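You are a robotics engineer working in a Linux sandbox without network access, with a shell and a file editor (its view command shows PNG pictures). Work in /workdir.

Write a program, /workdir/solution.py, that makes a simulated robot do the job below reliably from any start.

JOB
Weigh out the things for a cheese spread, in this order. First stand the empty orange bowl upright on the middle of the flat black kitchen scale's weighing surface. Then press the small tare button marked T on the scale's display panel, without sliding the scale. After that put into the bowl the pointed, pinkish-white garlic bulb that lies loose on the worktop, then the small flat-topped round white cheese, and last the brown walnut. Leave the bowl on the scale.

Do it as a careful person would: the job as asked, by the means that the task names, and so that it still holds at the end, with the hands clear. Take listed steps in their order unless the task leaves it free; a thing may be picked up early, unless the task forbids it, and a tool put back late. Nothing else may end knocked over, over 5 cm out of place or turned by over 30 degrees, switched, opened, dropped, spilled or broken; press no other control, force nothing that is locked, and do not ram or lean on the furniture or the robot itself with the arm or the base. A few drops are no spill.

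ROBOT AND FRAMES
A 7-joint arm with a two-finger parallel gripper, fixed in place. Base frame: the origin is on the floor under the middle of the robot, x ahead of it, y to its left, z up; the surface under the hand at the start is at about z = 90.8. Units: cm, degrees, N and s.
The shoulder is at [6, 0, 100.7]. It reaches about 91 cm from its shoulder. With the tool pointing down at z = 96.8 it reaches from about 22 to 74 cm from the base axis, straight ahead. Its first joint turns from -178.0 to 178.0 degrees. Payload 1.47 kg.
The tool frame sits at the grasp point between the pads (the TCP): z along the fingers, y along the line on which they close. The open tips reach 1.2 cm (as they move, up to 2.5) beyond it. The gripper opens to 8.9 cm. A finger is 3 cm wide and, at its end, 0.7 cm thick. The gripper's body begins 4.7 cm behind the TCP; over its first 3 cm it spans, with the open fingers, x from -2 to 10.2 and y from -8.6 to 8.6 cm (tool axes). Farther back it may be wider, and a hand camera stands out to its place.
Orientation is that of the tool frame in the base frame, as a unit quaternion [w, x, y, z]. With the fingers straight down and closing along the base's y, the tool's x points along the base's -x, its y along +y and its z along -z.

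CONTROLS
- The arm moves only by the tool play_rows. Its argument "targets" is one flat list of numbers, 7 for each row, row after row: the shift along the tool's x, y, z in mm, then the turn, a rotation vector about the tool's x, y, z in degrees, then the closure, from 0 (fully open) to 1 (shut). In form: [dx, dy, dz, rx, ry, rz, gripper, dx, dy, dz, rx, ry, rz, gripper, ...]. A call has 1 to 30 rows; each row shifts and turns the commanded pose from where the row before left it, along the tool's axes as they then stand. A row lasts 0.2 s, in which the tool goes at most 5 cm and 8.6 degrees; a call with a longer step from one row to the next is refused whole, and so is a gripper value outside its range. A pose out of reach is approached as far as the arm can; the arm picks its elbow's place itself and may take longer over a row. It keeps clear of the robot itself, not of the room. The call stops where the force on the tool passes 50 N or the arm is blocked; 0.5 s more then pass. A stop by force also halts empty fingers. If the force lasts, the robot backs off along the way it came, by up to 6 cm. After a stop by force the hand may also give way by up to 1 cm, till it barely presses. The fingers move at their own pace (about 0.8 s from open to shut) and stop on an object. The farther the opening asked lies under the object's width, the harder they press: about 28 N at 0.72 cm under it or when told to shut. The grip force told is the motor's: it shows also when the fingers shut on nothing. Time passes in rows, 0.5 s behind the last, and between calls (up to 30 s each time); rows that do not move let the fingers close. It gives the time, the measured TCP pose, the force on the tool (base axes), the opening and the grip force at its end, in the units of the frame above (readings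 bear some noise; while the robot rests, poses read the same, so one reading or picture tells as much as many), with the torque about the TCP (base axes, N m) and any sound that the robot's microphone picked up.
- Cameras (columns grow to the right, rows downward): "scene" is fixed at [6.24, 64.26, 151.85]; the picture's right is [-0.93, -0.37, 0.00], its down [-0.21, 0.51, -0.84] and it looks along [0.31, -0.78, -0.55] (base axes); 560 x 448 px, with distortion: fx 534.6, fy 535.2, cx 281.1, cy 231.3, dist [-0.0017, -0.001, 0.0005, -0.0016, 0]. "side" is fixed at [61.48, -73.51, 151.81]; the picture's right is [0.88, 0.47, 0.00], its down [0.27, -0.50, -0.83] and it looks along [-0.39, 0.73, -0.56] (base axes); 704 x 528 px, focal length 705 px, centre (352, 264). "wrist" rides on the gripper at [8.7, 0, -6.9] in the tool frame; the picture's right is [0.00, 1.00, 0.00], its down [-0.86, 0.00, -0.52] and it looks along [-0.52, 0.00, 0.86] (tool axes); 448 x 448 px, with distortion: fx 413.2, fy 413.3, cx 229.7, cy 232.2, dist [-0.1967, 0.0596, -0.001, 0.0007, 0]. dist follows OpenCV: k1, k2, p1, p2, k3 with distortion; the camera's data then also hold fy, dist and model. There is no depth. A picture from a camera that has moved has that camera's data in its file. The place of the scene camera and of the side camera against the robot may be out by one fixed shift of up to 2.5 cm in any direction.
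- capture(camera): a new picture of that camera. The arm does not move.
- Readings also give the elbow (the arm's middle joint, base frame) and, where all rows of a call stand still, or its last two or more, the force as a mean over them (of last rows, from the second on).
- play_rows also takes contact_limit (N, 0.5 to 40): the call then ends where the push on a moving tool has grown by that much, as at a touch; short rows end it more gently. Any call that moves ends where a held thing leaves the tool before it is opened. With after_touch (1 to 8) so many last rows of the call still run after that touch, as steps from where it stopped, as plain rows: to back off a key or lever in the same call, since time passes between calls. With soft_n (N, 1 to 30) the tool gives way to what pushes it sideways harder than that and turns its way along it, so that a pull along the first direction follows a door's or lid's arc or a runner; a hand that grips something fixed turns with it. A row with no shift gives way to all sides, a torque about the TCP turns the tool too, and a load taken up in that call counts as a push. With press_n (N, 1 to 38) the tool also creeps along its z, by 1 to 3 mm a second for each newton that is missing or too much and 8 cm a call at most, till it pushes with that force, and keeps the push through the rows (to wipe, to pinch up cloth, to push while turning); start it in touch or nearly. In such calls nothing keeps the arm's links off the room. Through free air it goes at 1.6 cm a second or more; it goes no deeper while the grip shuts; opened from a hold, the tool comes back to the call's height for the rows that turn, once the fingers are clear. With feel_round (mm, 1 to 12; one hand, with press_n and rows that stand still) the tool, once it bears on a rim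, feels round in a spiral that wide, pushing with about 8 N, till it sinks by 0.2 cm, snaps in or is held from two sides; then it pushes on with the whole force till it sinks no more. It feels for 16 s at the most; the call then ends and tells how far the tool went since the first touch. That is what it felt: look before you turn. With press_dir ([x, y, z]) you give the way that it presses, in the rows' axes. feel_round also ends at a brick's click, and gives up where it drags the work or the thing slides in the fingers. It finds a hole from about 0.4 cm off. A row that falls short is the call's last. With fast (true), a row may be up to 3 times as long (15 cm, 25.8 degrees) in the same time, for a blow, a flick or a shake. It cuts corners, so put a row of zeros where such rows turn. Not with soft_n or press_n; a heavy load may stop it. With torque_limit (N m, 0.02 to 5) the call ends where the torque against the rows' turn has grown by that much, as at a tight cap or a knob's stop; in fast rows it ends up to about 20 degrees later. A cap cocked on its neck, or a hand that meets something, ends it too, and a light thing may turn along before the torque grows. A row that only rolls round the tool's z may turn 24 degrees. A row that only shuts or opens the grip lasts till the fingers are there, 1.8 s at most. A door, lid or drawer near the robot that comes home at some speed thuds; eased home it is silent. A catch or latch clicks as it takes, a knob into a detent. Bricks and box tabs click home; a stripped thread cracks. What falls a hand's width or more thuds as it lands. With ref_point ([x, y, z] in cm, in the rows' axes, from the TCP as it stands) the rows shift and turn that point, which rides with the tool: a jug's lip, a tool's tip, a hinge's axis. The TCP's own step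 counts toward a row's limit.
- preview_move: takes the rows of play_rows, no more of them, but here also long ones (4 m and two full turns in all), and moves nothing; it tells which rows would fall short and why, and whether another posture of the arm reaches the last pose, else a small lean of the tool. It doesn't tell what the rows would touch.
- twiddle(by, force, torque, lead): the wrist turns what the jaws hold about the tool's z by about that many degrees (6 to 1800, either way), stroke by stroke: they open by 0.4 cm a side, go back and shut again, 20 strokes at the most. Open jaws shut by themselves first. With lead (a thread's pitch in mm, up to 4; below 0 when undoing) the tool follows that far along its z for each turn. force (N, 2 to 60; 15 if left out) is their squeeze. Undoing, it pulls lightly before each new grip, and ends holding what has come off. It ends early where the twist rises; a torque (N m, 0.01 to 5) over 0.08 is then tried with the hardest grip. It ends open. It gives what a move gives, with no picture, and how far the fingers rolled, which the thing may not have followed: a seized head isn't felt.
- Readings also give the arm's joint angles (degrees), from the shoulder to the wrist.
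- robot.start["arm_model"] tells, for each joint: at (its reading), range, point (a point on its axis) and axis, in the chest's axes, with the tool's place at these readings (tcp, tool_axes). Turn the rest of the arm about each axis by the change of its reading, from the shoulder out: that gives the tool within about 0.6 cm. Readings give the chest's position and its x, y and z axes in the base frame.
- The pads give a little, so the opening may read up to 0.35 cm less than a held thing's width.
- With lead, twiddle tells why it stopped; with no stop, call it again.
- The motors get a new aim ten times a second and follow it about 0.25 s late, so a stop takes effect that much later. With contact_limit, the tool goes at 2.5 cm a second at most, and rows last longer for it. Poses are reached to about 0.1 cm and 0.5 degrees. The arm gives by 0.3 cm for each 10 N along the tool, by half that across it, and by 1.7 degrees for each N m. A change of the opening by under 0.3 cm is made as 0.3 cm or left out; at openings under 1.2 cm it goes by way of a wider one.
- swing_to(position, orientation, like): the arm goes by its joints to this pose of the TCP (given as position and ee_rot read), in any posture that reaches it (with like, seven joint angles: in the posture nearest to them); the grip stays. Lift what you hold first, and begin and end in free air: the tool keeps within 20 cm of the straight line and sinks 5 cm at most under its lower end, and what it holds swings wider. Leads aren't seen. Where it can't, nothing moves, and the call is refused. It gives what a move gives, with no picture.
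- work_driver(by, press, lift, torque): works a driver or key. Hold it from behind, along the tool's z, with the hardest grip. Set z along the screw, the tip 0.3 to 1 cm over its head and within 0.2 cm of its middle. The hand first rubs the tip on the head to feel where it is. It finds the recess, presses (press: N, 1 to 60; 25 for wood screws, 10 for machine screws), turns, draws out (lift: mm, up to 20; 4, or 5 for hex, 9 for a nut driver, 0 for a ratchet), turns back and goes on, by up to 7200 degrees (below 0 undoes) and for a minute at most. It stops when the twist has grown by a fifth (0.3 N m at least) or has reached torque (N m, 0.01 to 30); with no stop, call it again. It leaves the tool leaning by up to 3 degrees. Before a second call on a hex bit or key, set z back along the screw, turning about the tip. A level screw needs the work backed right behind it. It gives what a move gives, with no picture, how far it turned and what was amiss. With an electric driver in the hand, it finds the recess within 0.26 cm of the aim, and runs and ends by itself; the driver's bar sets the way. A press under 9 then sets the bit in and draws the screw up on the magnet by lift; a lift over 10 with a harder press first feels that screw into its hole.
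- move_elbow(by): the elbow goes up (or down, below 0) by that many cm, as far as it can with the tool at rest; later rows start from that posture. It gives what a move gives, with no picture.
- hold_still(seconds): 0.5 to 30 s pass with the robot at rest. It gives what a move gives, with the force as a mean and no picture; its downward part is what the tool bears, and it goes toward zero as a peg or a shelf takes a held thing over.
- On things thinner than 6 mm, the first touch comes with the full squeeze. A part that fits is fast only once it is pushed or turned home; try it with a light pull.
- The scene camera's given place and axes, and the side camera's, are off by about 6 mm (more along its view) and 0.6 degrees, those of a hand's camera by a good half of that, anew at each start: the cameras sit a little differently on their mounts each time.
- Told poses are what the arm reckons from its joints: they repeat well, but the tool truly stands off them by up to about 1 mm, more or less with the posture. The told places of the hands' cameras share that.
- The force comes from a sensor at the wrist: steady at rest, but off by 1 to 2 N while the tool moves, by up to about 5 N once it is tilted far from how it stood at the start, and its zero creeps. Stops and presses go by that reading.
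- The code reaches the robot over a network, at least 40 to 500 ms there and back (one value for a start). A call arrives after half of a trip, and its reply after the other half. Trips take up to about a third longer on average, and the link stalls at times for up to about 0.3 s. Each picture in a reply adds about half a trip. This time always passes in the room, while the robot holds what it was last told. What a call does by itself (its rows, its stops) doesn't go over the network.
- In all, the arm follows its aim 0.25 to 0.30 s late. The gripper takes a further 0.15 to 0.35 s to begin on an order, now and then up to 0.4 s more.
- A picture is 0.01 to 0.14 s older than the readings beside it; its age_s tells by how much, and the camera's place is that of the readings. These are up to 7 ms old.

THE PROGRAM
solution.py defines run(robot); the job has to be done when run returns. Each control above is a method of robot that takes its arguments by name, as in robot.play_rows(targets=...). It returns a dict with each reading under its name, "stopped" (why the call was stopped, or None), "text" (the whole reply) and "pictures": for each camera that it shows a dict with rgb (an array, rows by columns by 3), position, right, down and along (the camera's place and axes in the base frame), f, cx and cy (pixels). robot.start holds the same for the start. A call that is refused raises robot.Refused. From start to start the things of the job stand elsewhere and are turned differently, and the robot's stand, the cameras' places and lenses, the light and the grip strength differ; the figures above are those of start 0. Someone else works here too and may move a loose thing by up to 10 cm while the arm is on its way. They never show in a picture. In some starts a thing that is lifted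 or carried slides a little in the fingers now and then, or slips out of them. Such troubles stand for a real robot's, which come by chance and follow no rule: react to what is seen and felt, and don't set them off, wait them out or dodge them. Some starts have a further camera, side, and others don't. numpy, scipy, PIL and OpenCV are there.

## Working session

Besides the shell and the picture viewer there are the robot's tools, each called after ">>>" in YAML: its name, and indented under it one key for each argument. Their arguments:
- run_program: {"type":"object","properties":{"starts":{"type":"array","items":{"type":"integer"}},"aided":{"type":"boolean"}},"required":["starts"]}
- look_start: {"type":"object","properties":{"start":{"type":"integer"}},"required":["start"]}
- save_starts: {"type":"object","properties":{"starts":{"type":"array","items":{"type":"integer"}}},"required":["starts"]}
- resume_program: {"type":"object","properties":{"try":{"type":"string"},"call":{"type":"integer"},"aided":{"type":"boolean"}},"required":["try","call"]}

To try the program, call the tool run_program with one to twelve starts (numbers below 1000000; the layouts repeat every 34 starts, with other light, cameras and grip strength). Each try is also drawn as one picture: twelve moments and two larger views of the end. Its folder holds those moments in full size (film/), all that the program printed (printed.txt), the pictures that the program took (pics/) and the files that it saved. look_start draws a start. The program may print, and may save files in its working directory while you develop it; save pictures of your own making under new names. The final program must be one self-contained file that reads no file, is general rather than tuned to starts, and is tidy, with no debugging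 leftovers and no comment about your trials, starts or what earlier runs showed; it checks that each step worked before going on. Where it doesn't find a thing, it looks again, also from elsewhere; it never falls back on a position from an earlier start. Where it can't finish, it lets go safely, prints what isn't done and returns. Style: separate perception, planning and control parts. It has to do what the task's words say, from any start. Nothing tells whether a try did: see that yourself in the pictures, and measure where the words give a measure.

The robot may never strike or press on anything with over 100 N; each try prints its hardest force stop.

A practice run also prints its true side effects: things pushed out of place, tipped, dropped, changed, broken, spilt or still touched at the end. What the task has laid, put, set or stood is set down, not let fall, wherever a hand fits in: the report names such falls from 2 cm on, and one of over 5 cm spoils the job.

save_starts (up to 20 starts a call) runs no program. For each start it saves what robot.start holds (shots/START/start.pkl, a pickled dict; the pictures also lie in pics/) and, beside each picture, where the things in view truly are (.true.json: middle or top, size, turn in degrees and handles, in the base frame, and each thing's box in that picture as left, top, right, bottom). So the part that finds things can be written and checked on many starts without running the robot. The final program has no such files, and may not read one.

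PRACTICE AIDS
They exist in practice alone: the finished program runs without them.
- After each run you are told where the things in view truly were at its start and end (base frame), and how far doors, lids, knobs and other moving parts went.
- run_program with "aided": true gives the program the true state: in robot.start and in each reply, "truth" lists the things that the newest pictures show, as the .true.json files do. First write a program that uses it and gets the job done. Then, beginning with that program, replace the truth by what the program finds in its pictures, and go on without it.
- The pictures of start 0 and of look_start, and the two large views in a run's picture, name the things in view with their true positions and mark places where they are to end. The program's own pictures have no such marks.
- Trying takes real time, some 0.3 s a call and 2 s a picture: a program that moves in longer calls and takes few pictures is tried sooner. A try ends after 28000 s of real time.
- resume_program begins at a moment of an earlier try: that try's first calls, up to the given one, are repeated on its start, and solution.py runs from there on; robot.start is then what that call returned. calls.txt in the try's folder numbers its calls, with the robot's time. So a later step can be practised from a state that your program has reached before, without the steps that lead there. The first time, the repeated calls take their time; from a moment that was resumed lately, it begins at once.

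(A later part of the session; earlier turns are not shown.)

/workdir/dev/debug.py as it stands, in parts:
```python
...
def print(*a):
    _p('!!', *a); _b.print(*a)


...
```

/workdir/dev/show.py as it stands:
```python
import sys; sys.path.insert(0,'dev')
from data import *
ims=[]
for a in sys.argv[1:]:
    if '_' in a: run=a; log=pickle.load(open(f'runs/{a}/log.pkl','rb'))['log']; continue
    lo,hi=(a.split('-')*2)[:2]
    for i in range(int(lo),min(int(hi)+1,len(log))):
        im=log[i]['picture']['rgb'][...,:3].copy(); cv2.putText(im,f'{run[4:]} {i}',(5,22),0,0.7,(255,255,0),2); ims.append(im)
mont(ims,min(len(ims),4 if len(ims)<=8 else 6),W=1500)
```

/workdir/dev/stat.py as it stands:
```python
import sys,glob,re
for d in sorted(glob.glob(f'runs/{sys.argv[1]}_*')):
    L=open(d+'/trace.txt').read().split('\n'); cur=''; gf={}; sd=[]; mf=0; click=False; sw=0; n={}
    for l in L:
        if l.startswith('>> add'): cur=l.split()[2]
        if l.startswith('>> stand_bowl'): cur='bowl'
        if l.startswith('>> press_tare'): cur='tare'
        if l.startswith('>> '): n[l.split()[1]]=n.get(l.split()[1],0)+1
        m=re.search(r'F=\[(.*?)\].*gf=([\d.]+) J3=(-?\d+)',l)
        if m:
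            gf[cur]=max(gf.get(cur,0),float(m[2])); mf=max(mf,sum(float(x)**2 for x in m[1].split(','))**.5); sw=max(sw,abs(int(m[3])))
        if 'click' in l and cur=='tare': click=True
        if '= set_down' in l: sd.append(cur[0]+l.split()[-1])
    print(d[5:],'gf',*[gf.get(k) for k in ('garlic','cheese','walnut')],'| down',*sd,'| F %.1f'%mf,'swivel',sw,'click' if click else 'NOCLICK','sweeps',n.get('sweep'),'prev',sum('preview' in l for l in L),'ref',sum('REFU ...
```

>>> run_program:
  starts: [2,3,6,7,8,9,10,11,12,13,14,15]
  aided: true

```text
start 2: the program ran to its end; ended at 344 s after 204 calls; force stops 0; side effects: none; picture: runs/014_start2/film.png
truly, at the start (base frame, cm): cereal bowl middle [30.5, 26.6, 94.3], turned 148.0 degrees; kitchen scale pan top [23.3, 61.4, 92.6], turned -42.0 degrees; kitchen scale tare button middle [20.4, 50.0, 92.7], slid to -0.0 (shut 0.0, open 0.2); garlic middle [23.2, 38.2, 93.1], turned -40.0 degrees; goat cheese middle [52.2, 11.4, 92.3], turned -98.0 degrees; walnut middle [50.9, 25.4, 91.9], turned -37.0 degrees
truly, at the end (base frame, cm): cereal bowl middle [23.1, 61.4, 96.1], turned 164.0 degrees; kitchen scale pan top [23.3, 61.4, 92.6], turned -42.0 degrees; kitchen scale tare button middle [20.4, 50.0, 92.7], slid to -0.0 (shut 0.0, open 0.2); garlic middle [23.8, 63.0, 96.4], turned -55.0 degrees; goat cheese middle [22.9, 59.6, 97.2], turned -34.0 degrees; walnut middle [22.5, 65.5, 98.2], turned 113.0 degrees; kitchen scale middle [22.1, 60.0, 91.7], turned -42.0 degrees; wooden spoon middle [32.9, 79.4, 107.2], turned -132.0 degrees; garlic jar lid middle [52.1, 60.5, 106.4], turned -132.0 degrees; utensil pot middle [36.5, 80.5, 98.8], turned -132.0 degrees; garlic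 jar middle [52.1, 60.5, 97.8], turned -132.0 degrees; garlic middle [49.4, 62.6, 93.4], turned 75.0 degrees; garlic middle [56.4, 58.1, 93.1], turned -55.0 degrees; garlic middle [55.7, 62.4, 93.2], turned 8.0 degrees
truly, parts that move: kitchen scale tare button slides from 0 (shut) to 2 (open) mm: -0 at the start, -0 to 1.4 on the way, -0 at the end
Done: the bowl stands on the tared scale with the garlic, the cheese and the walnut in it.
END t 343.0 worktop 90.70 scale [23.32 61.37 92.5 ] bowl [23.06 61.43 92.5 ] cpu 30

start 3: the program ran to its end; ended at 473 s after 247 calls; force stops 0; side effects: none; picture: runs/014_start3/film.png
truly, at the start (base frame, cm): cereal bowl middle [26.4, 43.6, 95.4], turned 157.0 degrees; kitchen scale pan top [19.3, 66.1, 93.7], turned -46.0 degrees; kitchen scale tare button middle [15.6, 54.9, 93.8], slid to -0.0 (shut 0.0, open 0.2); garlic middle [38.5, 30.4, 94.2], turned -41.0 degrees; goat cheese middle [67.8, 8.1, 93.4], turned 61.0 degrees; walnut middle [58.2, 27.3, 93.0], turned 144.0 degrees
truly, at the end (base frame, cm): cereal bowl middle [19.3, 66.1, 97.2], turned -158.0 degrees; kitchen scale pan top [19.3, 66.1, 93.7], turned -46.0 degrees; kitchen scale tare button middle [15.6, 54.9, 93.8], slid to -0.0 (shut 0.0, open 0.2); garlic middle [19.7, 67.9, 97.5], turned 39.0 degrees; goat cheese middle [18.5, 63.8, 98.8], turned -158.0 degrees; walnut middle [19.8, 70.3, 100.0], turned 89.0 degrees; kitchen scale middle [18.0, 64.8, 92.8], turned -46.0 degrees; wooden spoon middle [41.4, 84.0, 108.3], turned -137.0 degrees
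truly, parts that move: kitchen scale tare button slides from 0 (shut) to 2 (open) mm: -0 at the start, -0 to 0.8 on the way, -0 at the end; cooker timer knob turns from 0 (shut) to 300 (open) degrees: 0 at the start, 0 to 0 on the way, 0 at the end
To put the cheese into the bowl: a move did not reach its end (stopped in row 29: the held thing left the tool; the commanded pose is now the measured one).
Done: the bowl stands on the tared scale with the garlic, the cheese and the walnut in it.
END t 471.4 worktop 91.87 scale [19.27 66.04 93.67] bowl [19.18 66.13 93.67] cpu 34

start 6: the program ran to its end; ended at 322 s after 209 calls; force stops 0; side effects: none; picture: runs/014_start6/film.png
truly, at the start (base frame, cm): cereal bowl middle [37.3, 31.5, 94.5], turned -55.0 degrees; kitchen scale pan top [27.7, 49.5, 92.8], turned -50.0 degrees; kitchen scale tare button middle [23.3, 38.6, 92.9], slid to -0.0 (shut 0.0, open 0.2); garlic middle [48.5, 36.0, 93.3], turned 128.0 degrees; goat cheese middle [64.6, 7.0, 92.5], turned 130.0 degrees; walnut middle [43.3, 11.0, 92.1], turned -115.0 degrees; kitchen scale middle [26.4, 48.4, 91.9], turned -50.0 degrees; garlic jar lid middle [60.2, 53.2, 106.6], turned -140.0 degrees
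truly, at the end (base frame, cm): cereal bowl middle [27.6, 49.6, 96.3], turned -70.0 degrees; kitchen scale pan top [27.7, 49.5, 92.8], turned -50.0 degrees; kitchen scale tare button middle [23.3, 38.6, 92.9], slid to -0.0 (shut 0.0, open 0.2); garlic middle [27.7, 51.5, 96.6], turned 67.0 degrees; goat cheese middle [27.3, 48.0, 97.3], turned -129.0 degrees; walnut middle [27.3, 53.8, 98.3], turned -105.0 degrees; kitchen scale middle [26.4, 48.4, 91.9], turned -50.0 degrees; wooden spoon middle [43.8, 74.6, 107.4], turned -140.0 degrees; garlic jar lid middle [60.2, 53.2, 106.6], turned -140.0 degrees; garlic jar middle [60.2, 53.2, 98.0], turned -140.0 degrees
truly, parts that move: kitchen scale tare button slides from 0 (shut) to 2 (open) mm: -0 at the start, -0 to 1.3 on the way, -0 at the end
Done: the bowl stands on the tared scale with the garlic, the cheese and the walnut in it.
END t 321.7 worktop 91.00 scale [27.75 49.5  92.8 ] bowl [27.6  49.64 92.8 ] cpu 31

start 7: the program ran to its end; ended at 287 s after 207 calls; force stops 0; side effects: none; picture: runs/014_start7/film.png
truly, at the start (base frame, cm): cereal bowl middle [20.4, 47.1, 95.3], turned 84.0 degrees; kitchen scale pan top [10.8, 64.8, 93.6], turned -43.0 degrees; kitchen scale tare button middle [7.7, 53.4, 93.7], slid to -0.0 (shut 0.0, open 0.2); garlic middle [38.0, 23.7, 94.1], turned -161.0 degrees; goat cheese middle [67.9, 19.0, 93.3], turned 169.0 degrees; walnut middle [37.3, 49.9, 93.0], turned 76.0 degrees
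truly, at the end (base frame, cm): cereal bowl middle [10.8, 64.9, 97.1], turned 83.0 degrees; kitchen scale pan top [10.8, 64.8, 93.6], turned -43.0 degrees; kitchen scale tare button middle [7.7, 53.4, 93.7], slid to -0.0 (shut 0.0, open 0.2); garlic middle [11.0, 66.2, 97.5], turned -122.0 degrees; goat cheese middle [10.6, 62.8, 98.5], turned -133.0 degrees; walnut middle [14.0, 67.1, 98.5], turned 52.0 degrees; kitchen scale middle [9.6, 63.5, 92.7], turned -43.0 degrees; wooden spoon middle [29.2, 86.5, 108.2], turned -134.0 degrees; garlic jar lid middle [48.0, 67.0, 107.4], turned -133.0 degrees; short spatula middle [36.2, 87.8, 105.4], turned -134.0 degrees
truly, parts that move: kitchen scale tare button slides from 0 (shut) to 2 (open) mm: -0 at the start, -0 to 1.5 on the way, -0 at the end; cooker timer knob turns from 0 (shut) to 300 (open) degrees: 0 at the start, 0 to 0 on the way, 0 at the end; plate warmer knob turns from 0 (shut) to 160 (open) degrees: 0 at the start, 0 to 0 on the way, 0 at the end
Done: the bowl stands on the tared scale with the garlic, the cheese and the walnut in it.
END t 286.6 worktop 91.75 scale [10.73 64.8  93.55] bowl [10.64 64.96 93.55] cpu 29

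start 8: the program ran to its end; ended at 322 s after 210 calls; force stops 0; side effects: none; picture: runs/014_start8/film.png
truly, at the start (base frame, cm): cereal bowl middle [36.8, 24.8, 94.5], turned 20.0 degrees; kitchen scale pan top [29.3, 50.0, 92.8], turned -48.0 degrees; kitchen scale tare button middle [25.3, 39.0, 92.9], slid to -0.0 (shut 0.0, open 0.2); garlic middle [45.2, 13.2, 93.3], turned 71.0 degrees; goat cheese middle [67.1, -6.6, 92.5], turned -166.0 degrees; walnut middle [57.0, 4.6, 92.2], turned -13.0 degrees
truly, at the end (base frame, cm): cereal bowl middle [29.2, 50.1, 96.3], turned 49.0 degrees; kitchen scale pan top [29.3, 50.0, 92.8], turned -48.0 degrees; kitchen scale tare button middle [25.3, 39.0, 92.9], slid to -0.0 (shut 0.0, open 0.2); garlic middle [29.5, 51.4, 96.6], turned 105.0 degrees; goat cheese middle [28.3, 48.2, 97.7], turned -99.0 degrees; walnut middle [32.4, 52.6, 97.9], turned 45.0 degrees; kitchen scale middle [28.0, 48.8, 91.9], turned -48.0 degrees; garlic jar lid middle [59.5, 57.2, 106.6], turned -138.0 degrees; wooden spoon middle [42.3, 78.0, 107.4], turned -138.0 degrees; garlic jar middle [59.5, 57.2, 98.0], turned -138.0 degrees; garlic middle [57.0, 59.6, 93.6], turned 69.0 degrees
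truly, parts that move: kitchen scale tare button slides from 0 (shut) to 2 (open) mm: -0 at the start, -0 to 1.4 on the way, -0 at the end
Done: the bowl stands on the tared scale with the garlic, the cheese and the walnut in it.
END t 321.4 worktop 91.03 scale [29.26 50.01 92.83] bowl [29.06 50.15 92.83] cpu 28

start 9: the program ran to its end; ended at 332 s after 207 calls; force stops 0; side effects: none; picture: runs/014_start9/film.png
truly, at the start (base frame, cm): cereal bowl middle [32.6, 20.2, 93.5], turned 171.0 degrees; kitchen scale pan top [39.6, 40.8, 91.8], turned -84.0 degrees; kitchen scale tare button middle [29.9, 34.1, 91.9], slid to -0.0 (shut 0.0, open 0.2); garlic middle [50.1, 12.5, 92.3], turned -94.0 degrees; goat cheese middle [56.4, -25.3, 91.5], turned 177.0 degrees; walnut middle [41.4, 3.3, 91.2], turned 177.0 degrees
truly, at the end (base frame, cm): cereal bowl middle [39.6, 40.6, 95.3], turned -172.0 degrees; kitchen scale pan top [39.6, 40.8, 91.8], turned -84.0 degrees; kitchen scale tare button middle [29.9, 34.1, 91.9], slid to -0.0 (shut 0.0, open 0.2); garlic middle [41.1, 41.9, 95.8], turned -96.0 degrees; goat cheese middle [38.4, 39.6, 96.3], turned -86.0 degrees; walnut middle [42.8, 38.6, 97.4], turned -21.0 degrees; kitchen scale middle [37.9, 40.5, 90.9], turned -84.0 degrees; wooden spoon middle [68.7, 36.5, 106.4], turned -174.0 degrees; cooker timer knob middle [19.3, 59.8, 83.6], turned to 0.0 degrees (shut 0.0, open 300.0); short spatula middle [74.9, 33.0, 103.6], turned -174.0 degrees
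truly, parts that move: kitchen scale tare button slides from 0 (shut) to 2 (open) mm: -0 at the start, -0 to 1.4 on the way, -0 at the end; cooker timer knob turns from 0 (shut) to 300 (open) degrees: 0 at the start, 0 to 0 on the way, 0 at the end
Done: the bowl stands on the tared scale with the garlic, the cheese and the walnut in it.
END t 331.9 worktop 90.04 scale [39.55 40.72 91.84] bowl [39.51 40.64 91.85] cpu 28

start 10: the program ran to its end; ended at 369 s after 222 calls; force stops 0; side effects: none; picture: runs/014_start10/film.png
truly, at the start (base frame, cm): cereal bowl middle [28.8, 29.3, 93.5], turned 2.0 degrees; kitchen scale pan top [25.5, 58.7, 91.8], turned -50.0 degrees; kitchen scale tare button middle [21.0, 47.8, 91.9], slid to -0.0 (shut 0.0, open 0.2); garlic middle [41.5, 10.6, 92.3], turned -135.0 degrees; goat cheese middle [54.7, 9.2, 91.5], turned -2.0 degrees; walnut middle [42.7, 34.5, 91.2], turned 59.0 degrees
truly, at the end (base frame, cm): cereal bowl middle [25.5, 58.9, 95.3], turned 48.0 degrees; kitchen scale pan top [25.5, 58.7, 91.8], turned -50.0 degrees; kitchen scale tare button middle [21.0, 47.8, 91.9], slid to -0.0 (shut 0.0, open 0.2); garlic middle [25.8, 60.4, 95.7], turned -72.0 degrees; goat cheese middle [24.9, 57.1, 96.6], turned 46.0 degrees; walnut middle [29.3, 58.6, 96.6], turned 10.0 degrees; kitchen scale middle [24.1, 57.6, 90.9], turned -50.0 degrees; wooden spoon middle [36.6, 74.3, 106.4], turned -141.0 degrees; garlic jar lid middle [52.9, 52.8, 105.6], turned -140.0 degrees; short spatula middle [43.7, 74.8, 103.6], turned -141.0 degrees; long spatula middle [43.2, 77.2, 105.8], turned -140.0 degrees; utensil pot middle [40.4, 74.9, 98.0], turned -140.0 degrees; garlic jar middle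 [52.9, 52.8, 97.0], turned -140.0 degrees; garlic middle [50.5, 55.3, 92.6], turned 66.0 degrees; garlic middle [56.8, 49.8, 92.4], turned -64.0 degrees; garlic middle [56.7, 54.1, 92.5], turned 0.0 degrees
truly, parts that move: kitchen scale tare button slides from 0 (shut) to 2 (open) mm: -0 at the start, -0 to 1.3 on the way, -0 at the end; cooker timer knob turns from 0 (shut) to 300 (open) degrees: 0 at the start, 0 to 0 on the way, 0 at the end
To stand the bowl on the middle of the scale: the bowl does not seem to be where it was.
Done: the bowl stands on the tared scale with the garlic, the cheese and the walnut in it.
END t 368.0 worktop 90.03 scale [25.55 58.75 91.83] bowl [25.47 58.95 91.83] cpu 30

start 11: the program ran to its end; ended at 389 s after 251 calls; force stops 0; side effects: none; picture: runs/014_start11/film.png
truly, at the start (base frame, cm): cereal bowl middle [44.9, 29.4, 94.2], turned 8.0 degrees; kitchen scale pan top [26.5, 43.9, 92.5], turned -46.0 degrees; kitchen scale tare button middle [22.9, 32.7, 92.6], slid to -0.0 (shut 0.0, open 0.2); garlic middle [33.1, 20.6, 93.0], turned 120.0 degrees; goat cheese middle [37.9, 13.4, 92.2], turned -27.0 degrees; walnut middle [70.2, 8.1, 91.9], turned -46.0 degrees; herb tin middle [67.7, 17.0, 93.0], turned -136.0 degrees; kitchen scale middle [25.3, 42.7, 91.6], turned -46.0 degrees
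truly, at the end (base frame, cm): cereal bowl middle [26.5, 43.7, 96.0], turned 54.0 degrees; kitchen scale pan top [26.5, 43.9, 92.5], turned -46.0 degrees; kitchen scale tare button middle [22.9, 32.7, 92.6], slid to -0.0 (shut 0.0, open 0.2); garlic middle [26.9, 45.3, 96.4], turned 86.0 degrees; goat cheese middle [25.4, 42.4, 97.1], turned 0.0 degrees; walnut middle [30.0, 44.0, 97.0], turned 46.0 degrees; kitchen scale middle [25.3, 42.7, 91.6], turned -46.0 degrees; garlic jar lid middle [53.3, 55.5, 106.3], turned -136.0 degrees; garlic jar middle [53.3, 55.5, 97.7], turned -136.0 degrees; garlic middle [50.7, 57.8, 93.3], turned 71.0 degrees
truly, parts that move: kitchen scale tare button slides from 0 (shut) to 2 (open) mm: -0 at the start, -0 to 1.4 on the way, -0 at the end; air fryer timer dial turns from 0 (shut) to 270 (open) degrees: 0 at the start, 0 to 0 on the way, 0 at the end
To stand the bowl on the middle of the scale: the bowl does not seem to be where it was.
To put the cheese into the bowl: the cheese does not seem to be where it was.
Done: the bowl stands on the tared scale with the garlic, the cheese and the walnut in it.
END t 389.0 worktop 90.73 scale [26.51 43.86 92.53] bowl [26.39 43.74 92.53] cpu 31

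start 12: the program ran to its end; ended at 354 s after 241 calls; force stops 0; side effects: none; picture: runs/014_start12/film.png
truly, at the start (base frame, cm): cereal bowl middle [54.9, 5.5, 94.9], turned -175.0 degrees; kitchen scale pan top [55.3, 22.2, 93.2], turned -90.0 degrees; kitchen scale tare button middle [44.9, 16.7, 93.3], slid to -0.0 (shut 0.0, open 0.2); garlic middle [40.1, -0.9, 93.7], turned 108.0 degrees; goat cheese middle [45.7, -35.1, 92.9], turned 101.0 degrees; walnut middle [53.2, -16.4, 92.5], turned 20.0 degrees
truly, at the end (base frame, cm): cereal bowl middle [55.3, 22.0, 96.7], turned -158.0 degrees; kitchen scale pan top [55.3, 22.2, 93.2], turned -90.0 degrees; kitchen scale tare button middle [44.9, 16.7, 93.3], slid to -0.0 (shut 0.0, open 0.2); garlic middle [56.6, 22.4, 97.0], turned 134.0 degrees; goat cheese middle [53.4, 21.2, 98.0], turned 157.0 degrees; walnut middle [58.2, 24.7, 98.8], turned 30.0 degrees; kitchen scale middle [53.5, 22.2, 92.3], turned -90.0 degrees; garlic jar lid middle [82.5, 8.6, 107.0], turned -180.0 degrees; wooden spoon middle [83.7, 35.5, 107.8], turned 180.0 degrees; garlic jar middle [82.5, 8.6, 98.4], turned -180.0 degrees; garlic middle [82.2, 12.0, 94.0], turned 27.0 degrees
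truly, parts that move: kitchen scale tare button slides from 0 (shut) to 2 (open) mm: -0 at the start, -0 to 0.9 on the way, -0 at the end
To stand the bowl on the middle of the scale: the bowl does not seem to be where it was.
To put the garlic into the bowl: the garlic does not seem to be where it was.
Done: the bowl stands on the tared scale with the garlic, the cheese and the walnut in it.
END t 354.0 worktop 91.30 scale [55.19 22.26 93.1 ] bowl [55.29 22.08 93.1 ] cpu 30

start 13: the program ran to its end; ended at 305 s after 209 calls; force stops 0; side effects: none; picture: runs/014_start13/film.png
truly, at the start (base frame, cm): cereal bowl middle [51.7, 2.8, 93.8], turned 80.0 degrees; kitchen scale pan top [53.5, 21.6, 92.1], turned -92.0 degrees; kitchen scale tare button middle [42.9, 16.5, 92.2], slid to -0.0 (shut 0.0, open 0.2); garlic middle [50.0, -31.8, 92.6], turned -44.0 degrees; goat cheese middle [37.8, -26.3, 91.8], turned -86.0 degrees; walnut middle [48.7, -12.1, 91.4], turned 28.0 degrees; kitchen scale middle [51.7, 21.7, 91.2], turned -92.0 degrees
truly, at the end (base frame, cm): cereal bowl middle [53.4, 21.7, 95.6], turned 81.0 degrees; kitchen scale pan top [53.5, 21.6, 92.1], turned -92.0 degrees; kitchen scale tare button middle [42.9, 16.5, 92.2], slid to -0.0 (shut 0.0, open 0.2); garlic middle [54.5, 22.4, 95.9], turned 56.0 degrees; goat cheese middle [51.6, 20.9, 96.9], turned -29.0 degrees; walnut middle [57.4, 21.5, 96.8], turned 30.0 degrees; kitchen scale middle [51.7, 21.7, 91.2], turned -92.0 degrees; garlic jar lid middle [80.2, 5.5, 105.9], turned 178.0 degrees; wooden spoon middle [82.3, 32.5, 106.7], turned 178.0 degrees; garlic jar middle [80.2, 5.5, 97.3], turned 178.0 degrees; garlic middle [80.0, 9.0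, 92.9], turned 25.0 degrees
truly, parts that move: kitchen scale tare button slides from 0 (shut) to 2 (open) mm: -0 at the start, -0 to 1.2 on the way, -0 at the end; pan cupboard right door turns from 0 (shut) to 92 (open) degrees: 0 at the start, 0 to 0 on the way, 0 at the end
Done: the bowl stands on the tared scale with the garlic, the cheese and the walnut in it.
END t 305.2 worktop 90.26 scale [53.44 21.61 92.06] bowl [53.35 21.67 92.06] cpu 29

start 14: the program ran to its end; ended at 370 s after 238 calls; force stops 0; side effects: none; picture: runs/014_start14/film.png
truly, at the start (base frame, cm): cereal bowl middle [44.8, 29.8, 94.0], turned 103.0 degrees; kitchen scale pan top [20.0, 46.2, 92.3], turned -46.0 degrees; kitchen scale tare button middle [16.5, 35.0, 92.4], slid to -0.0 (shut 0.0, open 0.2); garlic middle [29.1, 14.7, 92.8], turned 33.0 degrees; goat cheese middle [67.0, 4.5, 92.0], turned 26.0 degrees; walnut middle [38.4, 11.6, 91.6], turned 135.0 degrees; herb tin middle [61.3, 19.3, 92.8], turned -136.0 degrees
truly, at the end (base frame, cm): cereal bowl middle [20.2, 46.1, 95.8], turned 132.0 degrees; kitchen scale pan top [20.0, 46.2, 92.3], turned -46.0 degrees; kitchen scale tare button middle [16.5, 35.0, 92.4], slid to -0.0 (shut 0.0, open 0.2); garlic middle [20.4, 47.6, 96.2], turned 118.0 degrees; goat cheese middle [19.4, 44.4, 96.9], turned 123.0 degrees; walnut middle [22.7, 49.3, 97.5], turned -136.0 degrees; kitchen scale middle [18.8, 44.9, 91.4], turned -46.0 degrees; garlic jar lid middle [47.7, 56.7, 106.1], turned -136.0 degrees; wooden spoon middle [29.8, 76.9, 106.9], turned -136.0 degrees; garlic jar middle [47.7, 56.7, 97.5], turned -136.0 degrees; garlic middle [45.2, 59.0, 93.0], turned 71.0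 degrees
truly, parts that move: kitchen scale tare button slides from 0 (shut) to 2 (open) mm: -0 at the start, -0 to 1.2 on the way, -0 at the end
Done: the bowl stands on the tared scale with the garlic, the cheese and the walnut in it.
END t 369.4 worktop 90.49 scale [19.93 46.09 92.29] bowl [19.99 46.06 92.29] cpu 30

start 15: the program ran to its end; ended at 281 s after 205 calls; force stops 0; side effects: none; picture: runs/014_start15/film.png
truly, at the start (base frame, cm): cereal bowl middle [17.6, 40.1, 94.5], turned 20.0 degrees; kitchen scale pan top [7.0, 57.1, 92.8], turned -46.0 degrees; kitchen scale tare button middle [3.4, 45.9, 92.9], slid to -0.0 (shut 0.0, open 0.2); garlic middle [35.7, 8.1, 93.3], turned -145.0 degrees; goat cheese middle [39.1, 19.0, 92.5], turned -114.0 degrees; walnut middle [30.8, 30.6, 92.2], turned 77.0 degrees; garlic jar lid middle [45.2, 56.8, 106.6], turned -136.0 degrees; herb tin middle [48.1, 30.1, 93.3], turned -136.0 degrees
truly, at the end (base frame, cm): cereal bowl middle [6.9, 57.0, 96.3], turned 21.0 degrees; kitchen scale pan top [7.0, 57.1, 92.8], turned -46.0 degrees; kitchen scale tare button middle [3.4, 45.9, 92.9], slid to -0.0 (shut 0.0, open 0.2); garlic middle [7.3, 58.7, 96.6], turned -69.0 degrees; goat cheese middle [6.9, 55.4, 97.3], turned -35.0 degrees; walnut middle [7.2, 61.3, 98.4], turned 104.0 degrees; kitchen scale middle [5.7, 55.9, 91.9], turned -46.0 degrees; wooden spoon middle [27.3, 77.0, 107.4], turned -136.0 degrees; garlic jar lid middle [45.2, 56.8, 106.6], turned -136.0 degrees; short spatula middle [34.4, 78.0, 104.6], turned -136.0 degrees; utensil pot middle [31.0, 77.9, 99.0], turned -136.0 degrees
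truly, parts that move: kitchen scale tare button slides from 0 (shut) to 2 (open) mm: -0 at the start, -0 to 0.9 on the way, -0 at the end; air fryer timer dial turns from 0 (shut) to 270 (open) degrees: 0 at the start, 0 to 0 on the way, 0 at the end
Done: the bowl stands on the tared scale with the garlic, the cheese and the walnut in it.
END t 281.3 worktop 90.89 scale [ 7.04 57.11 92.69] bowl [ 6.87 57.05 92.69] cpu 29
```

```bash
cd /workdir && python3 dev/stat.py 014; sed -n '/>> add cheese/,/>> is_in_bowl cheese/p' runs/013_start5/trace.txt | tail -26 | cut -c1-170;  sed -n '/>> add cheese/,/>> add walnut/p' runs/014_start3/trace.txt | grep -v "gf=0.[0-3] J3=[-0-9]* $" | grep -v ">>\|still" | cut -c1-190; grep -h -B3 "does not seem" runs/01[34]_*/trace.txt | grep pic | cut -c1-150
```

```text
014_start10 gf 6.9 6.3 11.6 | down b0.12 g-0.56 c-1.43 w-0.23 | F 2.6 swivel 22 click sweeps 1 prev 1 ref 0
014_start11 gf 8.2 5.3 10.8 | down b0.12 g-0.56 c-1.34 w0.82 | F 2.5 swivel 26 click sweeps 1 prev 0 ref 0
014_start12 gf 14.3 5.5 16.3 | down b0.14 g-0.64 c-1.39 w-0.09 | F 3.0 swivel 12 click sweeps 1 prev 1 ref 0
014_start13 gf 10.3 5.0 6.8 | down b0.08 g-0.61 c-1.44 w-0.52 | F 2.9 swivel 13 click sweeps 1 prev 0 ref 0
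014_start14 gf 9.2 4.9 7.4 | down b0.39 b0.05 g-0.54 c-1.19 w-0.59 | F 2.8 swivel 20 click sweeps 1 prev 0 ref 0
014_start15 gf 9.9 6.5 10.2 | down b0.14 g-0.39 c-0.86 w-1.27 | F 2.9 swivel 20 click sweeps 1 prev 0 ref 0
014_start2 gf 10.6 6.4 8.8 | down b0.14 g-0.23 c-1.19 w-1.34 | F 2.5 swivel 17 click sweeps 1 prev 1 ref 0
014_start3 gf 11.3 5.5 9.0 | down b0.08 g-0.11 c-0.74 w-0.32 | F 2.8 swivel 26 click sweeps 1 prev 0 ref 0
014_start6 gf 10.4 5.5 12.1 | down b0.19 g-0.46 c-1.22 w0.12 | F 2.6 swivel 18 click sweeps 1 prev 0 ref 0
014_start7 gf 8.9 6.4 12.0 | down b0.13 g-0.38 c-1.14 w0.00 | F 3.0 swivel 21 click sweeps 1 prev 0 ref 0
014_start8 gf 11.3 5.9 10.3 | down b0.06 g-0.59 c-1.22 w-0.55 | F 2.9 swivel 20 click sweeps 1 prev 0 ref 0
014_start9 gf 10.9 7.6 10.9 | down b0.21 g-0.27 c-0.51 w-1.03 | F 3.1 swivel 17 click sweeps 1 prev 0 ref 0
      [147] play n=2  t=210.9 p=[64.04, -4.45, 92.89] F=[0.1, 0.4, 0.2] w=6.69(6.66) gf=0.1 J3=-1 
      [148] play n=2  t=211.9 p=[64.04, -4.45, 92.9] F=[0.1, 0.4, 0.2] w=7.01(7.01) gf=0.0 J3=-1 
      [149] play n=2  t=213.1 p=[64.04, -4.45, 92.9] F=[0.1, 0.5, 0.2] w=6.40(6.44) gf=0.1 J3=-1 
      [150] play n=2  t=214.7 p=[64.04, -4.45, 92.9] F=[0.1, 0.4, 0.2] w=6.78(6.79) gf=0.0 J3=-1 
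      [151] play n=2  t=215.9 p=[64.04, -4.45, 92.89] F=[0.1, 0.4, 0.2] w=6.21(6.22) gf=0.1 J3=-1 
      [152] play n=2  t=217.0 p=[64.04, -4.45, 92.9] F=[0.1, 0.3, 0.2] w=6.59(6.57) gf=0.1 J3=-1 
      [153] play n=2  t=218.2 p=[64.04, -4.45, 92.89] F=[0.0, 0.5, 0.2] w=6.02(6.00) gf=0.0 J3=-1 
      [154] play n=2  t=219.2 p=[64.04, -4.45, 92.9] F=[0.1, 0.4, 0.2] w=6.40(6.35) gf=0.1 J3=-1 
      [155] play n=2  t=221.2 p=[64.04, -4.45, 92.93] F=[0.0, 0.3, 0.4] w=5.82(5.78) gf=24.9 J3=-1 
      [156] play n=2  t=223.4 p=[64.03, -4.45, 92.92] F=[0.0, 0.4, 0.2] w=6.11(6.13) gf=0.0 J3=-1 
      [157] play n=2  t=224.7 p=[64.04, -4.44, 92.93] F=[-0.1, 0.3, 0.5] w=5.89(5.62) gf=9.5 J3=-1 
      [158] play n=3  t=225.9 p=[64.04, -4.54, 95.42] F=[-0.2, 0.2, -0.8] w=5.82(5.62) gf=8.8 J3=-1 
      [160] play n=26  t=234.7 p=[30.08, 43.24, 105.04] F=[-0.3, -0.1, -1.2] w=5.82(5.62) gf=9.8 J3=12 
   = travel_to_first Pose([30.08 43.18 99.67] roll -0 lean [  0. -30.   0.])
      pic 41 cereal [31.4, 45.5, 95.5]/0 garlic [31.6, 46.8, 95.8]/16 goat c [30.4, 43.8, 104.1]/30 walnut [65.5, 21.9, 91.4]/46
   = bowl_may_stand_at True
      [162] play n=14 2.2 t=238.3 p=[30.14, 43.24, 100.83] F=[-0.1, 0.0, -1.2] w=5.82(5.62) gf=9.0 J3=10 
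      [163] play n=30 1.2 t=244.3 p=[30.12, 43.28, 98.95] F=[0.3, 0.3, -0.5] w=5.82(5.62) gf=8.9 J3=9 ["stopped in row 27: the force on the tool changed by as much as was
   = set_down -0.72
      [164] play n=1  t=245.2 p=[30.08, 43.26, 99.25] F=[-0.5, 0.6, -1.2] w=5.82(5.62) gf=9.2 J3=9 
>> let_go
      [165] play n=2  t=246.4 p=[30.17, 43.24, 99.24] F=[-0.1, 0.2, -0.1] w=6.59(6.62) gf=0.1 J3=9 
      [166] play n=5  t=248.0 p=[30.14, 43.21, 100.46] F=[0.2, 0.2, -0.2] w=6.59(6.62) gf=0.1 J3=10 
      [167] play n=2  t=249.5 p=[30.14, 43.21, 100.46] F=[0.2, 0.2, -0.2] w=7.20(7.22) gf=0.1 J3=10 
      [168] play n=5  t=251.1 p=[30.1, 43.23, 105.44] F=[-0.1, 0.0, -0.1] w=7.20(7.22) gf=0.1 J3=12 
>> is_in_bowl cheese
      pic 37 cereal [19.3, 66.1, 97.2]/0 garlic [19.6, 67.9, 97.6]/26 goat c [67.8, 8.1, 93.4]/0 walnut [58.2, 27.3, 93.0]/46
      pic 38 cereal [19.3, 66.1, 97.2]/0 garlic [19.6, 67.9, 97.6]/26 goat c [67.8, 8.1, 93.4]/0 walnut [58.2, 27.3, 93.0]/46
   = triangulate ([67.91  8.2  93.2 ], 0.02)
   = locate Blob
   = travel_to_first Grip(Pose([67.87  8.13 94.89] roll -53 lean [  0. -12.   0.]) w 6.16)
      [140] move n=0  t=262.8 p=[67.79, 8.09, 102.21] F=[0.1, -0.8, 0.0] w=8.90(0.00) gf=0.2 J3=-2 ['out of reach, approached as far as the arm can: row 1']
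      pic 39 cereal [19.3, 66.1, 97.2]/0 garlic [19.6, 67.9, 97.6]/26 goat c [67.8, 8.1, 93.4]/0 walnut [58.2, 27.3, 93.0]/46
      pic 40 cereal [19.3, 66.1, 97.2]/0 garlic [19.6, 67.9, 97.6]/26 goat c [67.8, 8.1, 93.4]/0 walnut [58.2, 27.3, 93.0]/46
      [154] play n=2  t=285.9 p=[67.94, 8.14, 94.95] F=[-0.1, -0.5, 0.4] w=5.92(5.78) gf=2.7 J3=-1 
      [156] play n=2  t=289.3 p=[67.94, 8.14, 94.96] F=[0.1, -0.8, 0.3] w=5.89(5.72) gf=5.1 J3=-1 
      [157] play n=3  t=291.0 p=[67.89, 8.14, 97.44] F=[0.2, -0.6, -0.6] w=5.89(5.72) gf=4.6 J3=-2 
      [159] play n=30  t=301.1 p=[27.27, 54.43, 104.38] F=[-0.1, -1.3, 0.7] w=5.70(5.72) gf=0.1 J3=2 ['stopped in row 29: the held thing left the tool; the commanded pose is now the measured
!! To put the cheese into the bowl: a move did not reach its end (stopped in row 29: the held thing left the tool; the commanded pose is now the measured one).
      pic 41 cereal [19.3, 66.1, 97.2]/0 garlic [19.6, 67.9, 97.6]/26 goat c [35.2, 60.7, 93.4]/180 walnut [58.2, 27.3, 93.0]/46
   = see_bowl [19.17 66.11 93.67]
   = look_at_scale (View, [19.17 66.11 93.67])
   = changed_area 0.00
   = is_in_bowl False
      pic 42 cereal [19.3, 66.1, 97.2]/0 garlic [19.6, 67.9, 97.6]/26 goat c [35.2, 60.7, 93.4]/180 walnut [58.2, 27.3, 93.0]/46
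      pic 43 cereal [19.3, 66.1, 97.2]/0 garlic [19.6, 67.9, 97.6]/26 goat c [35.2, 60.7, 93.4]/180 walnut [58.2, 27.3, 93.0]/46
   = triangulate ([35.25 60.81 93.41], 0.03)
   = locate Blob
   = travel_to_first Grip(Pose([35.3  60.61 95.01] roll -41 lean [ -0. -24.   0.]) w 6.34)
      [176] move n=0  t=330.4 p=[35.23, 60.66, 102.4] F=[-0.2, -0.7, 0.3] w=8.90(0.00) gf=0.0 J3=-6 ['out of reach, approached as far as the arm can: row 1']
      pic 44 cereal [19.3, 66.1, 97.2]/0 garlic [19.6, 67.9, 97.6]/26 goat c [35.2, 60.7, 93.4]/180 walnut [58.2, 27.3, 93.0]/46
      pic 45 cereal [19.3, 66.1, 97.2]/0 garlic [19.6, 67.9, 97.6]/26 goat c [35.2, 60.7, 93.4]/180 walnut [58.2, 27.3, 93.0]/46
      [192] play n=2  t=359.0 p=[35.23, 60.54, 95.08] F=[0.1, -0.7, 0.7] w=5.89(5.74) gf=4.1 J3=-6 
      [194] play n=2  t=362.3 p=[35.24, 60.54, 95.09] F=[0.1, -0.7, 0.6] w=5.89(5.69) gf=4.8 J3=-6 
      [195] play n=3  t=364.8 p=[35.39, 60.55, 97.51] F=[0.0, -0.6, -0.3] w=5.89(5.69) gf=5.5 J3=-5 
      [197] play n=10  t=371.3 p=[18.74, 63.32, 106.85] F=[0.2, -1.2, 0.0] w=5.89(5.69) gf=5.3 J3=-2 
   = travel_to_first Pose([ 18.73  63.32 101.75] roll -0 lean [ -0. -42.   0.])
      pic 46 cereal [19.3, 66.1, 97.2]/0 garlic [19.6, 67.9, 97.6]/26 goat c [18.9, 64.0, 105.2]/162 walnut [58.2, 27.3, 93.0]/46
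   = bowl_may_stand_at True
      [199] play n=13 2.2 t=375.8 p=[18.67, 63.27, 102.93] F=[0.0, -1.2, 0.0] w=5.89(5.69) gf=5.2 J3=-2 
      [200] play n=30 1.2 t=382.2 p=[18.71, 63.29, 101.01] F=[0.0, -1.4, 0.2] w=5.89(5.69) gf=4.9 J3=-3 ["stopped in row 27: the force on the tool changed by as much as was asked; the comman
   = set_down -0.74
      [201] play n=1  t=383.7 p=[18.61, 63.37, 101.39] F=[0.1, -1.3, -0.1] w=5.89(5.69) gf=5.5 J3=-3 
      pic 47 cereal [19.3, 66.1, 97.2]/0 garlic [19.7, 67.9, 97.5]/15 goat c [18.6, 63.8, 98.8]/156 walnut [58.2, 27.3, 93.0]/46
   = see_bowl [19.19 66.12 93.67]
   = look_at_scale (View, [19.19 66.12 93.67])
   = changed_area 67.75
   = is_in_bowl True
      pic 26 cereal [58.6, 22.8, 95.0]/0 garlic [53.6, -1.8, 93.8]/16 goat c [66.0, -1.3, 93.0]/0 walnut [79.0, -4.2, 92.6]/46
      pic 27 cereal [63.9, 20.1, 95.0]/0 garlic [53.6, -1.8, 93.8]/16 goat c [66.0, -1.3, 93.0]/0 walnut [79.0, -4.2, 92.6]/46
      pic 39 cereal [32.8, 46.8, 95.7]/0 garlic [32.6, 47.7, 96.0]/16 goat c [72.6, 11.3, 91.9]/0 walnut [59.2, 24.8, 91.5]/46
      pic 26 cereal [28.8, 29.3, 93.5]/0 garlic [41.5, 10.6, 92.3]/16 goat c [54.7, 9.2, 91.5]/0 walnut [42.7, 34.5, 91.2]/46
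      pic 27 cereal [33.7, 21.5, 93.5]/0 garlic [41.5, 10.6, 92.3]/16 goat c [54.7, 9.2, 91.5]/0 walnut [42.7, 34.5, 91.2]/46
      pic 26 cereal [44.9, 29.4, 94.2]/0 garlic [33.1, 20.6, 93.0]/16 goat c [37.9, 13.4, 92.2]/0 walnut [70.2, 8.1, 91.9]/46
      pic 27 cereal [47.3, 20.4, 94.2]/0 garlic [33.1, 20.6, 93.0]/16 goat c [37.9, 13.4, 92.2]/0 walnut [70.2, 8.1, 91.9]/46
      pic 46 cereal [26.5, 43.7, 96.0]/0 garlic [27.3, 44.9, 96.4]/18 goat c [37.9, 13.4, 92.2]/0 walnut [70.2, 8.1, 91.9]/46
      pic 26 cereal [54.9, 5.5, 94.9]/0 garlic [40.1, -0.9, 93.7]/16 goat c [45.7, -35.1, 92.9]/0 walnut [53.2, -16.4, 92.5]/46
      pic 27 cereal [60.6, 6.9, 94.9]/0 garlic [40.1, -0.9, 93.7]/16 goat c [45.7, -35.1, 92.9]/0 walnut [53.2, -16.4, 92.5]/46
      pic 38 cereal [55.3, 22.0, 96.7]/0 garlic [40.1, -0.9, 93.7]/16 goat c [45.7, -35.1, 92.9]/0 walnut [53.2, -16.4, 92.5]/46
```

```bash
cd /workdir && sed -n '/>> stand_bowl/,/>> press_tare/p' runs/014_start14/trace.txt | grep -v "gf=0.[0-3] J3=[-0-9]* $" | grep -v ">>" | cut -c1-130 | head -28; grep -h preview runs/014_*/trace.txt | cut -c1-330; python3 dev/show.py 014_start11 45-46 014_start12 37-38 014_start14 28-29 014_start3 53-54
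cp solution.py /tmp/keep.py; cat > solution.py <<'E'
def run(robot):
    for c in (0.39,0.42,1.0,1.0,0.1):
        r=robot.play_rows(targets=[0,0,0,0,0,0,c]*8); print(c,r['width'],r['grasp_force'],r['text'][:80].replace('\n','|'))
    robot.play_rows(targets=[0,0,-20,0,0,0,0.1]*4)
E
```

```text
      pic 25 cereal [44.8, 29.8, 94.0]/0 garlic [29.1, 14.7, 92.8]/16 goat c [67.0, 4.5, 92.0]/0 walnut [38.4, 11.6, 91.6]/46
   = see_bowl [44.65 29.86 90.49]
   = travel_to_first Grip(Pose([47.68 24.62 95.49] roll 1 lean [28. -0.  0.]) w 0.90)
      pic 26 cereal [44.8, 29.8, 94.0]/0 garlic [29.1, 14.7, 92.8]/16 goat c [67.0, 4.5, 92.0]/0 walnut [38.4, 11.6, 91.6]/46
      pic 27 cereal [44.8, 29.8, 94.0]/0 garlic [29.1, 14.7, 92.8]/16 goat c [67.0, 4.5, 92.0]/0 walnut [38.4, 11.6, 91.6]/46
      [71] play n=2  t=94.6 p=[47.8, 24.7, 95.41] F=[-0.8, 0.4, 1.0] w=0.88(0.00) gf=23.8 J3=3 
      [72] play n=3  t=95.9 p=[47.78, 24.65, 97.88] F=[0.0, 0.0, -2.4] w=0.65(0.00) gf=24.0 J3=3 
      [74] play n=13  t=99.9 p=[25.05, 43.11, 99.95] F=[0.0, -0.2, -2.8] w=0.40(0.00) gf=22.1 J3=1 
   = travel_to_first Pose([25.1  43.09 97.29] roll 6 lean [28. -0.  0.])
      [76] play n=18  t=104.5 p=[27.33, 47.74, 104.41] F=[-0.1, -0.3, -2.3] w=0.40(0.00) gf=22.8 J3=1 
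      pic 28 cereal [21.8, 50.9, 102.8]/6 garlic [29.1, 14.7, 92.8]/16 goat c [67.0, 4.5, 92.0]/0 walnut [38.4, 11.6, 91.6]/46
   = sees_mark True
      [79] play n=18  t=109.5 p=[25.07, 43.08, 99.8] F=[-0.1, -0.5, -2.3] w=0.29(0.00) gf=21.8 J3=1 
   = travel_to_first Pose([25.1  43.09 97.29] roll 6 lean [28. -0.  0.])
      [80] play n=5 3.0 t=111.3 p=[25.16, 43.1, 98.5] F=[-0.2, -0.4, -2.4] w=0.29(0.00) gf=21.2 J3=1 
      [81] play n=28 2.0 t=114.5 p=[25.23, 43.09, 97.68] F=[0.0, -0.3, -1.2] w=0.29(0.00) gf=21.6 J3=1 ["stopped in row 12: the fo
   = set_down 0.39
      pic 29 cereal [19.0, 46.6, 95.8]/0 garlic [29.1, 14.7, 92.8]/16 goat c [67.0, 4.5, 92.0]/0 walnut [38.4, 11.6, 91.6]/46
   = see_bowl [18.85 46.6  92.29]
   = look_at_scale (View, [18.85 46.6  92.29])
   = is_centred False
      pic 30 cereal [19.0, 46.6, 95.8]/0 garlic [29.1, 14.7, 92.8]/16 goat c [67.0, 4.5, 92.0]/0 walnut [38.4, 11.6, 91.6]/46
   = see_bowl [18.82 46.61 92.29]
   = travel_to_first Grip(Pose([24.06 43.59 97.29] roll 7 lean [28. -0.  0.]) w 0.90)
      pic 31 cereal [19.0, 46.6, 95.8]/0 garlic [29.1, 14.7, 92.8]/16 goat c [67.0, 4.5, 92.0]/0 walnut [38.4, 11.6, 91.6]/46
      pic 32 cereal [19.0, 46.6, 95.8]/0 garlic [29.1, 14.7, 92.8]/16 goat c [67.0, 4.5, 92.0]/0 walnut [38.4, 11.6, 91.6]/46
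      [101] play n=2  t=142.1 p=[24.18, 43.63, 97.25] F=[-0.8, -0.5, 0.9] w=0.85(0.00) gf=23.4 J3=1 
      [102] play n=3  t=143.4 p=[24.13, 43.59, 99.71] F=[-0.2, -0.4, -2.5] w=0.79(0.00) gf=23.3 J3=1 
      [91] preview: would fall short: row 1, 2, 3 (row 1: the arm is stretched; short by 8.3 cm and 0.0 degrees; another posture of the arm reaches the last pose)
      [91] preview: would fall short: row 2 (row 2: the arm is stretched; short by 2.0 cm and 0.0 degrees; another posture of the arm reaches the last pose)
      [75] preview: would fall short: row 2, 3 (row 2: the arm is stretched; short by 4.6 cm and 0.0 degrees; another posture of the arm reaches the last pose)
```

View /workdir/dev/m1.png

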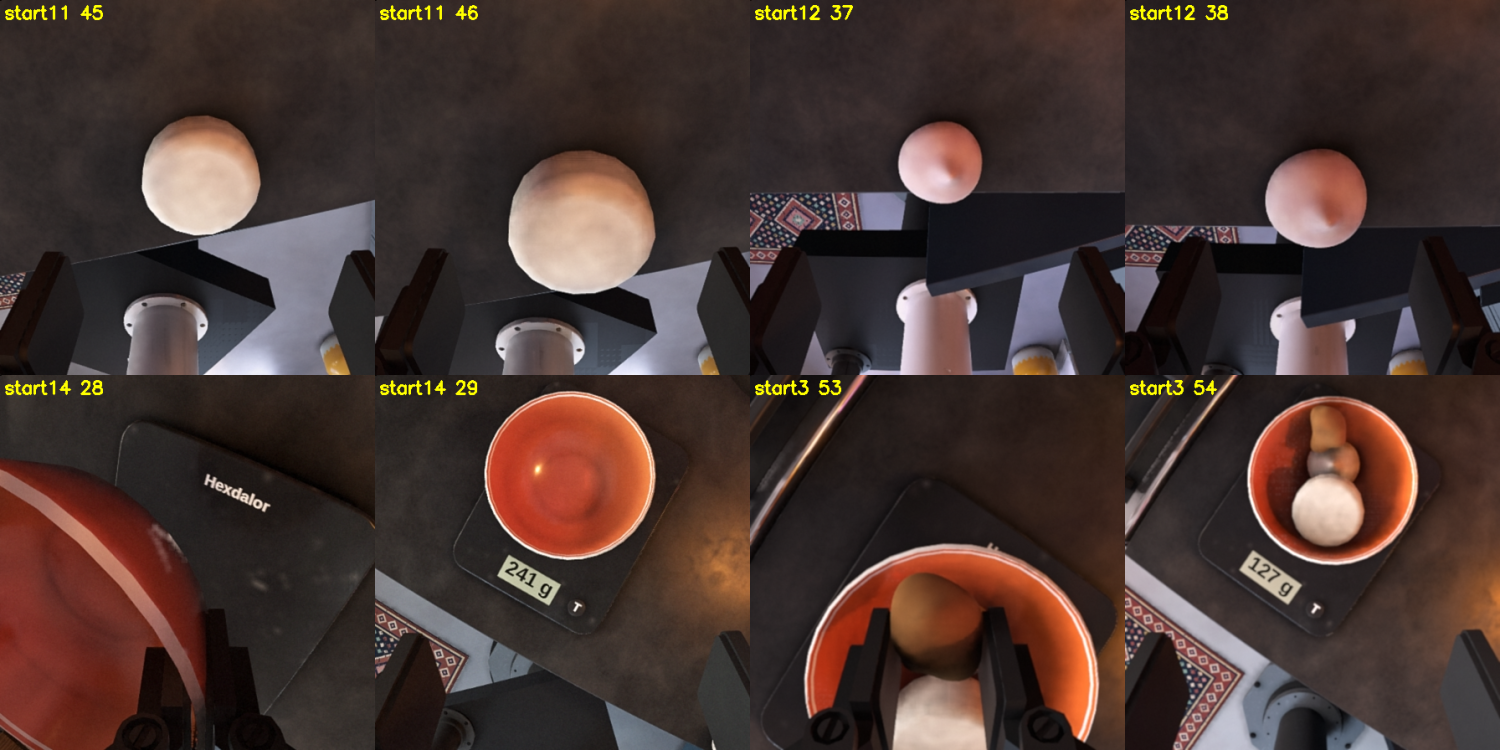

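>>> resume_program:
  try: "014_start3"
  call: 156

```text
start 3: the program ran to its end; ended at 305 s after 6 calls; force stops 0; side effects: none; picture: runs/015_start3/film.png
truly, at the start (base frame, cm): cereal bowl middle [26.4, 43.6, 95.4], turned 157.0 degrees; kitchen scale pan top [19.3, 66.1, 93.7], turned -46.0 degrees; kitchen scale tare button middle [15.6, 54.9, 93.8], slid to -0.0 (shut 0.0, open 0.2); garlic middle [38.5, 30.4, 94.2], turned -41.0 degrees; goat cheese middle [67.8, 8.1, 93.4], turned 61.0 degrees; walnut middle [58.2, 27.3, 93.0], turned 144.0 degrees
truly, at the end (base frame, cm): cereal bowl middle [19.3, 66.1, 97.2], turned -158.0 degrees; kitchen scale pan top [19.3, 66.1, 93.7], turned -46.0 degrees; kitchen scale tare button middle [15.6, 54.9, 93.8], slid to -0.0 (shut 0.0, open 0.2); garlic middle [19.6, 67.9, 97.6], turned 36.0 degrees; goat cheese middle [67.9, 8.1, 93.4], turned 61.0 degrees; walnut middle [58.2, 27.3, 93.0], turned 144.0 degrees; herb tin middle [60.3, 38.8, 94.2], turned -136.0 degrees; bread basket middle [90.8, -16.8, 95.7], turned -136.0 degrees; bread roll middle [90.8, -16.8, 94.7]; bread board middle [67.9, -27.7, 92.8], turned -136.0 degrees; kitchen roll middle [94.4, 35.1, 104.3], turned -136.0 degrees; kitchen roll holder middle [94.4, 35.1, 106.6], turned -136.0 degrees
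truly, parts that move: kitchen scale tare button slides from 0 (shut) to 2 (open) mm: -0 at the start, -0 to 0.8 on the way, -0 at the end
0.39 5.89 14.4 t: 292.2|position: [67.94, 8.15, 94.96]|ee_rot: [-0.053, 0.861, 0.498, 0.09]|for
0.42 5.82 21.7 t: 294.9|position: [67.94, 8.14, 94.96]|ee_rot: [-0.053, 0.861, 0.497, 0.09]|for
1.0 5.82 27.3 t: 297.6|position: [67.93, 8.14, 94.97]|ee_rot: [-0.053, 0.861, 0.498, 0.09]|for
1.0 5.82 27.8 t: 300.2|position: [67.93, 8.14, 94.97]|ee_rot: [-0.053, 0.861, 0.497, 0.09]|for
0.1 8.03 0.0 t: 303.3|position: [67.9, 8.11, 94.87]|ee_rot: [-0.053, 0.861, 0.497, 0.09]|forc
```

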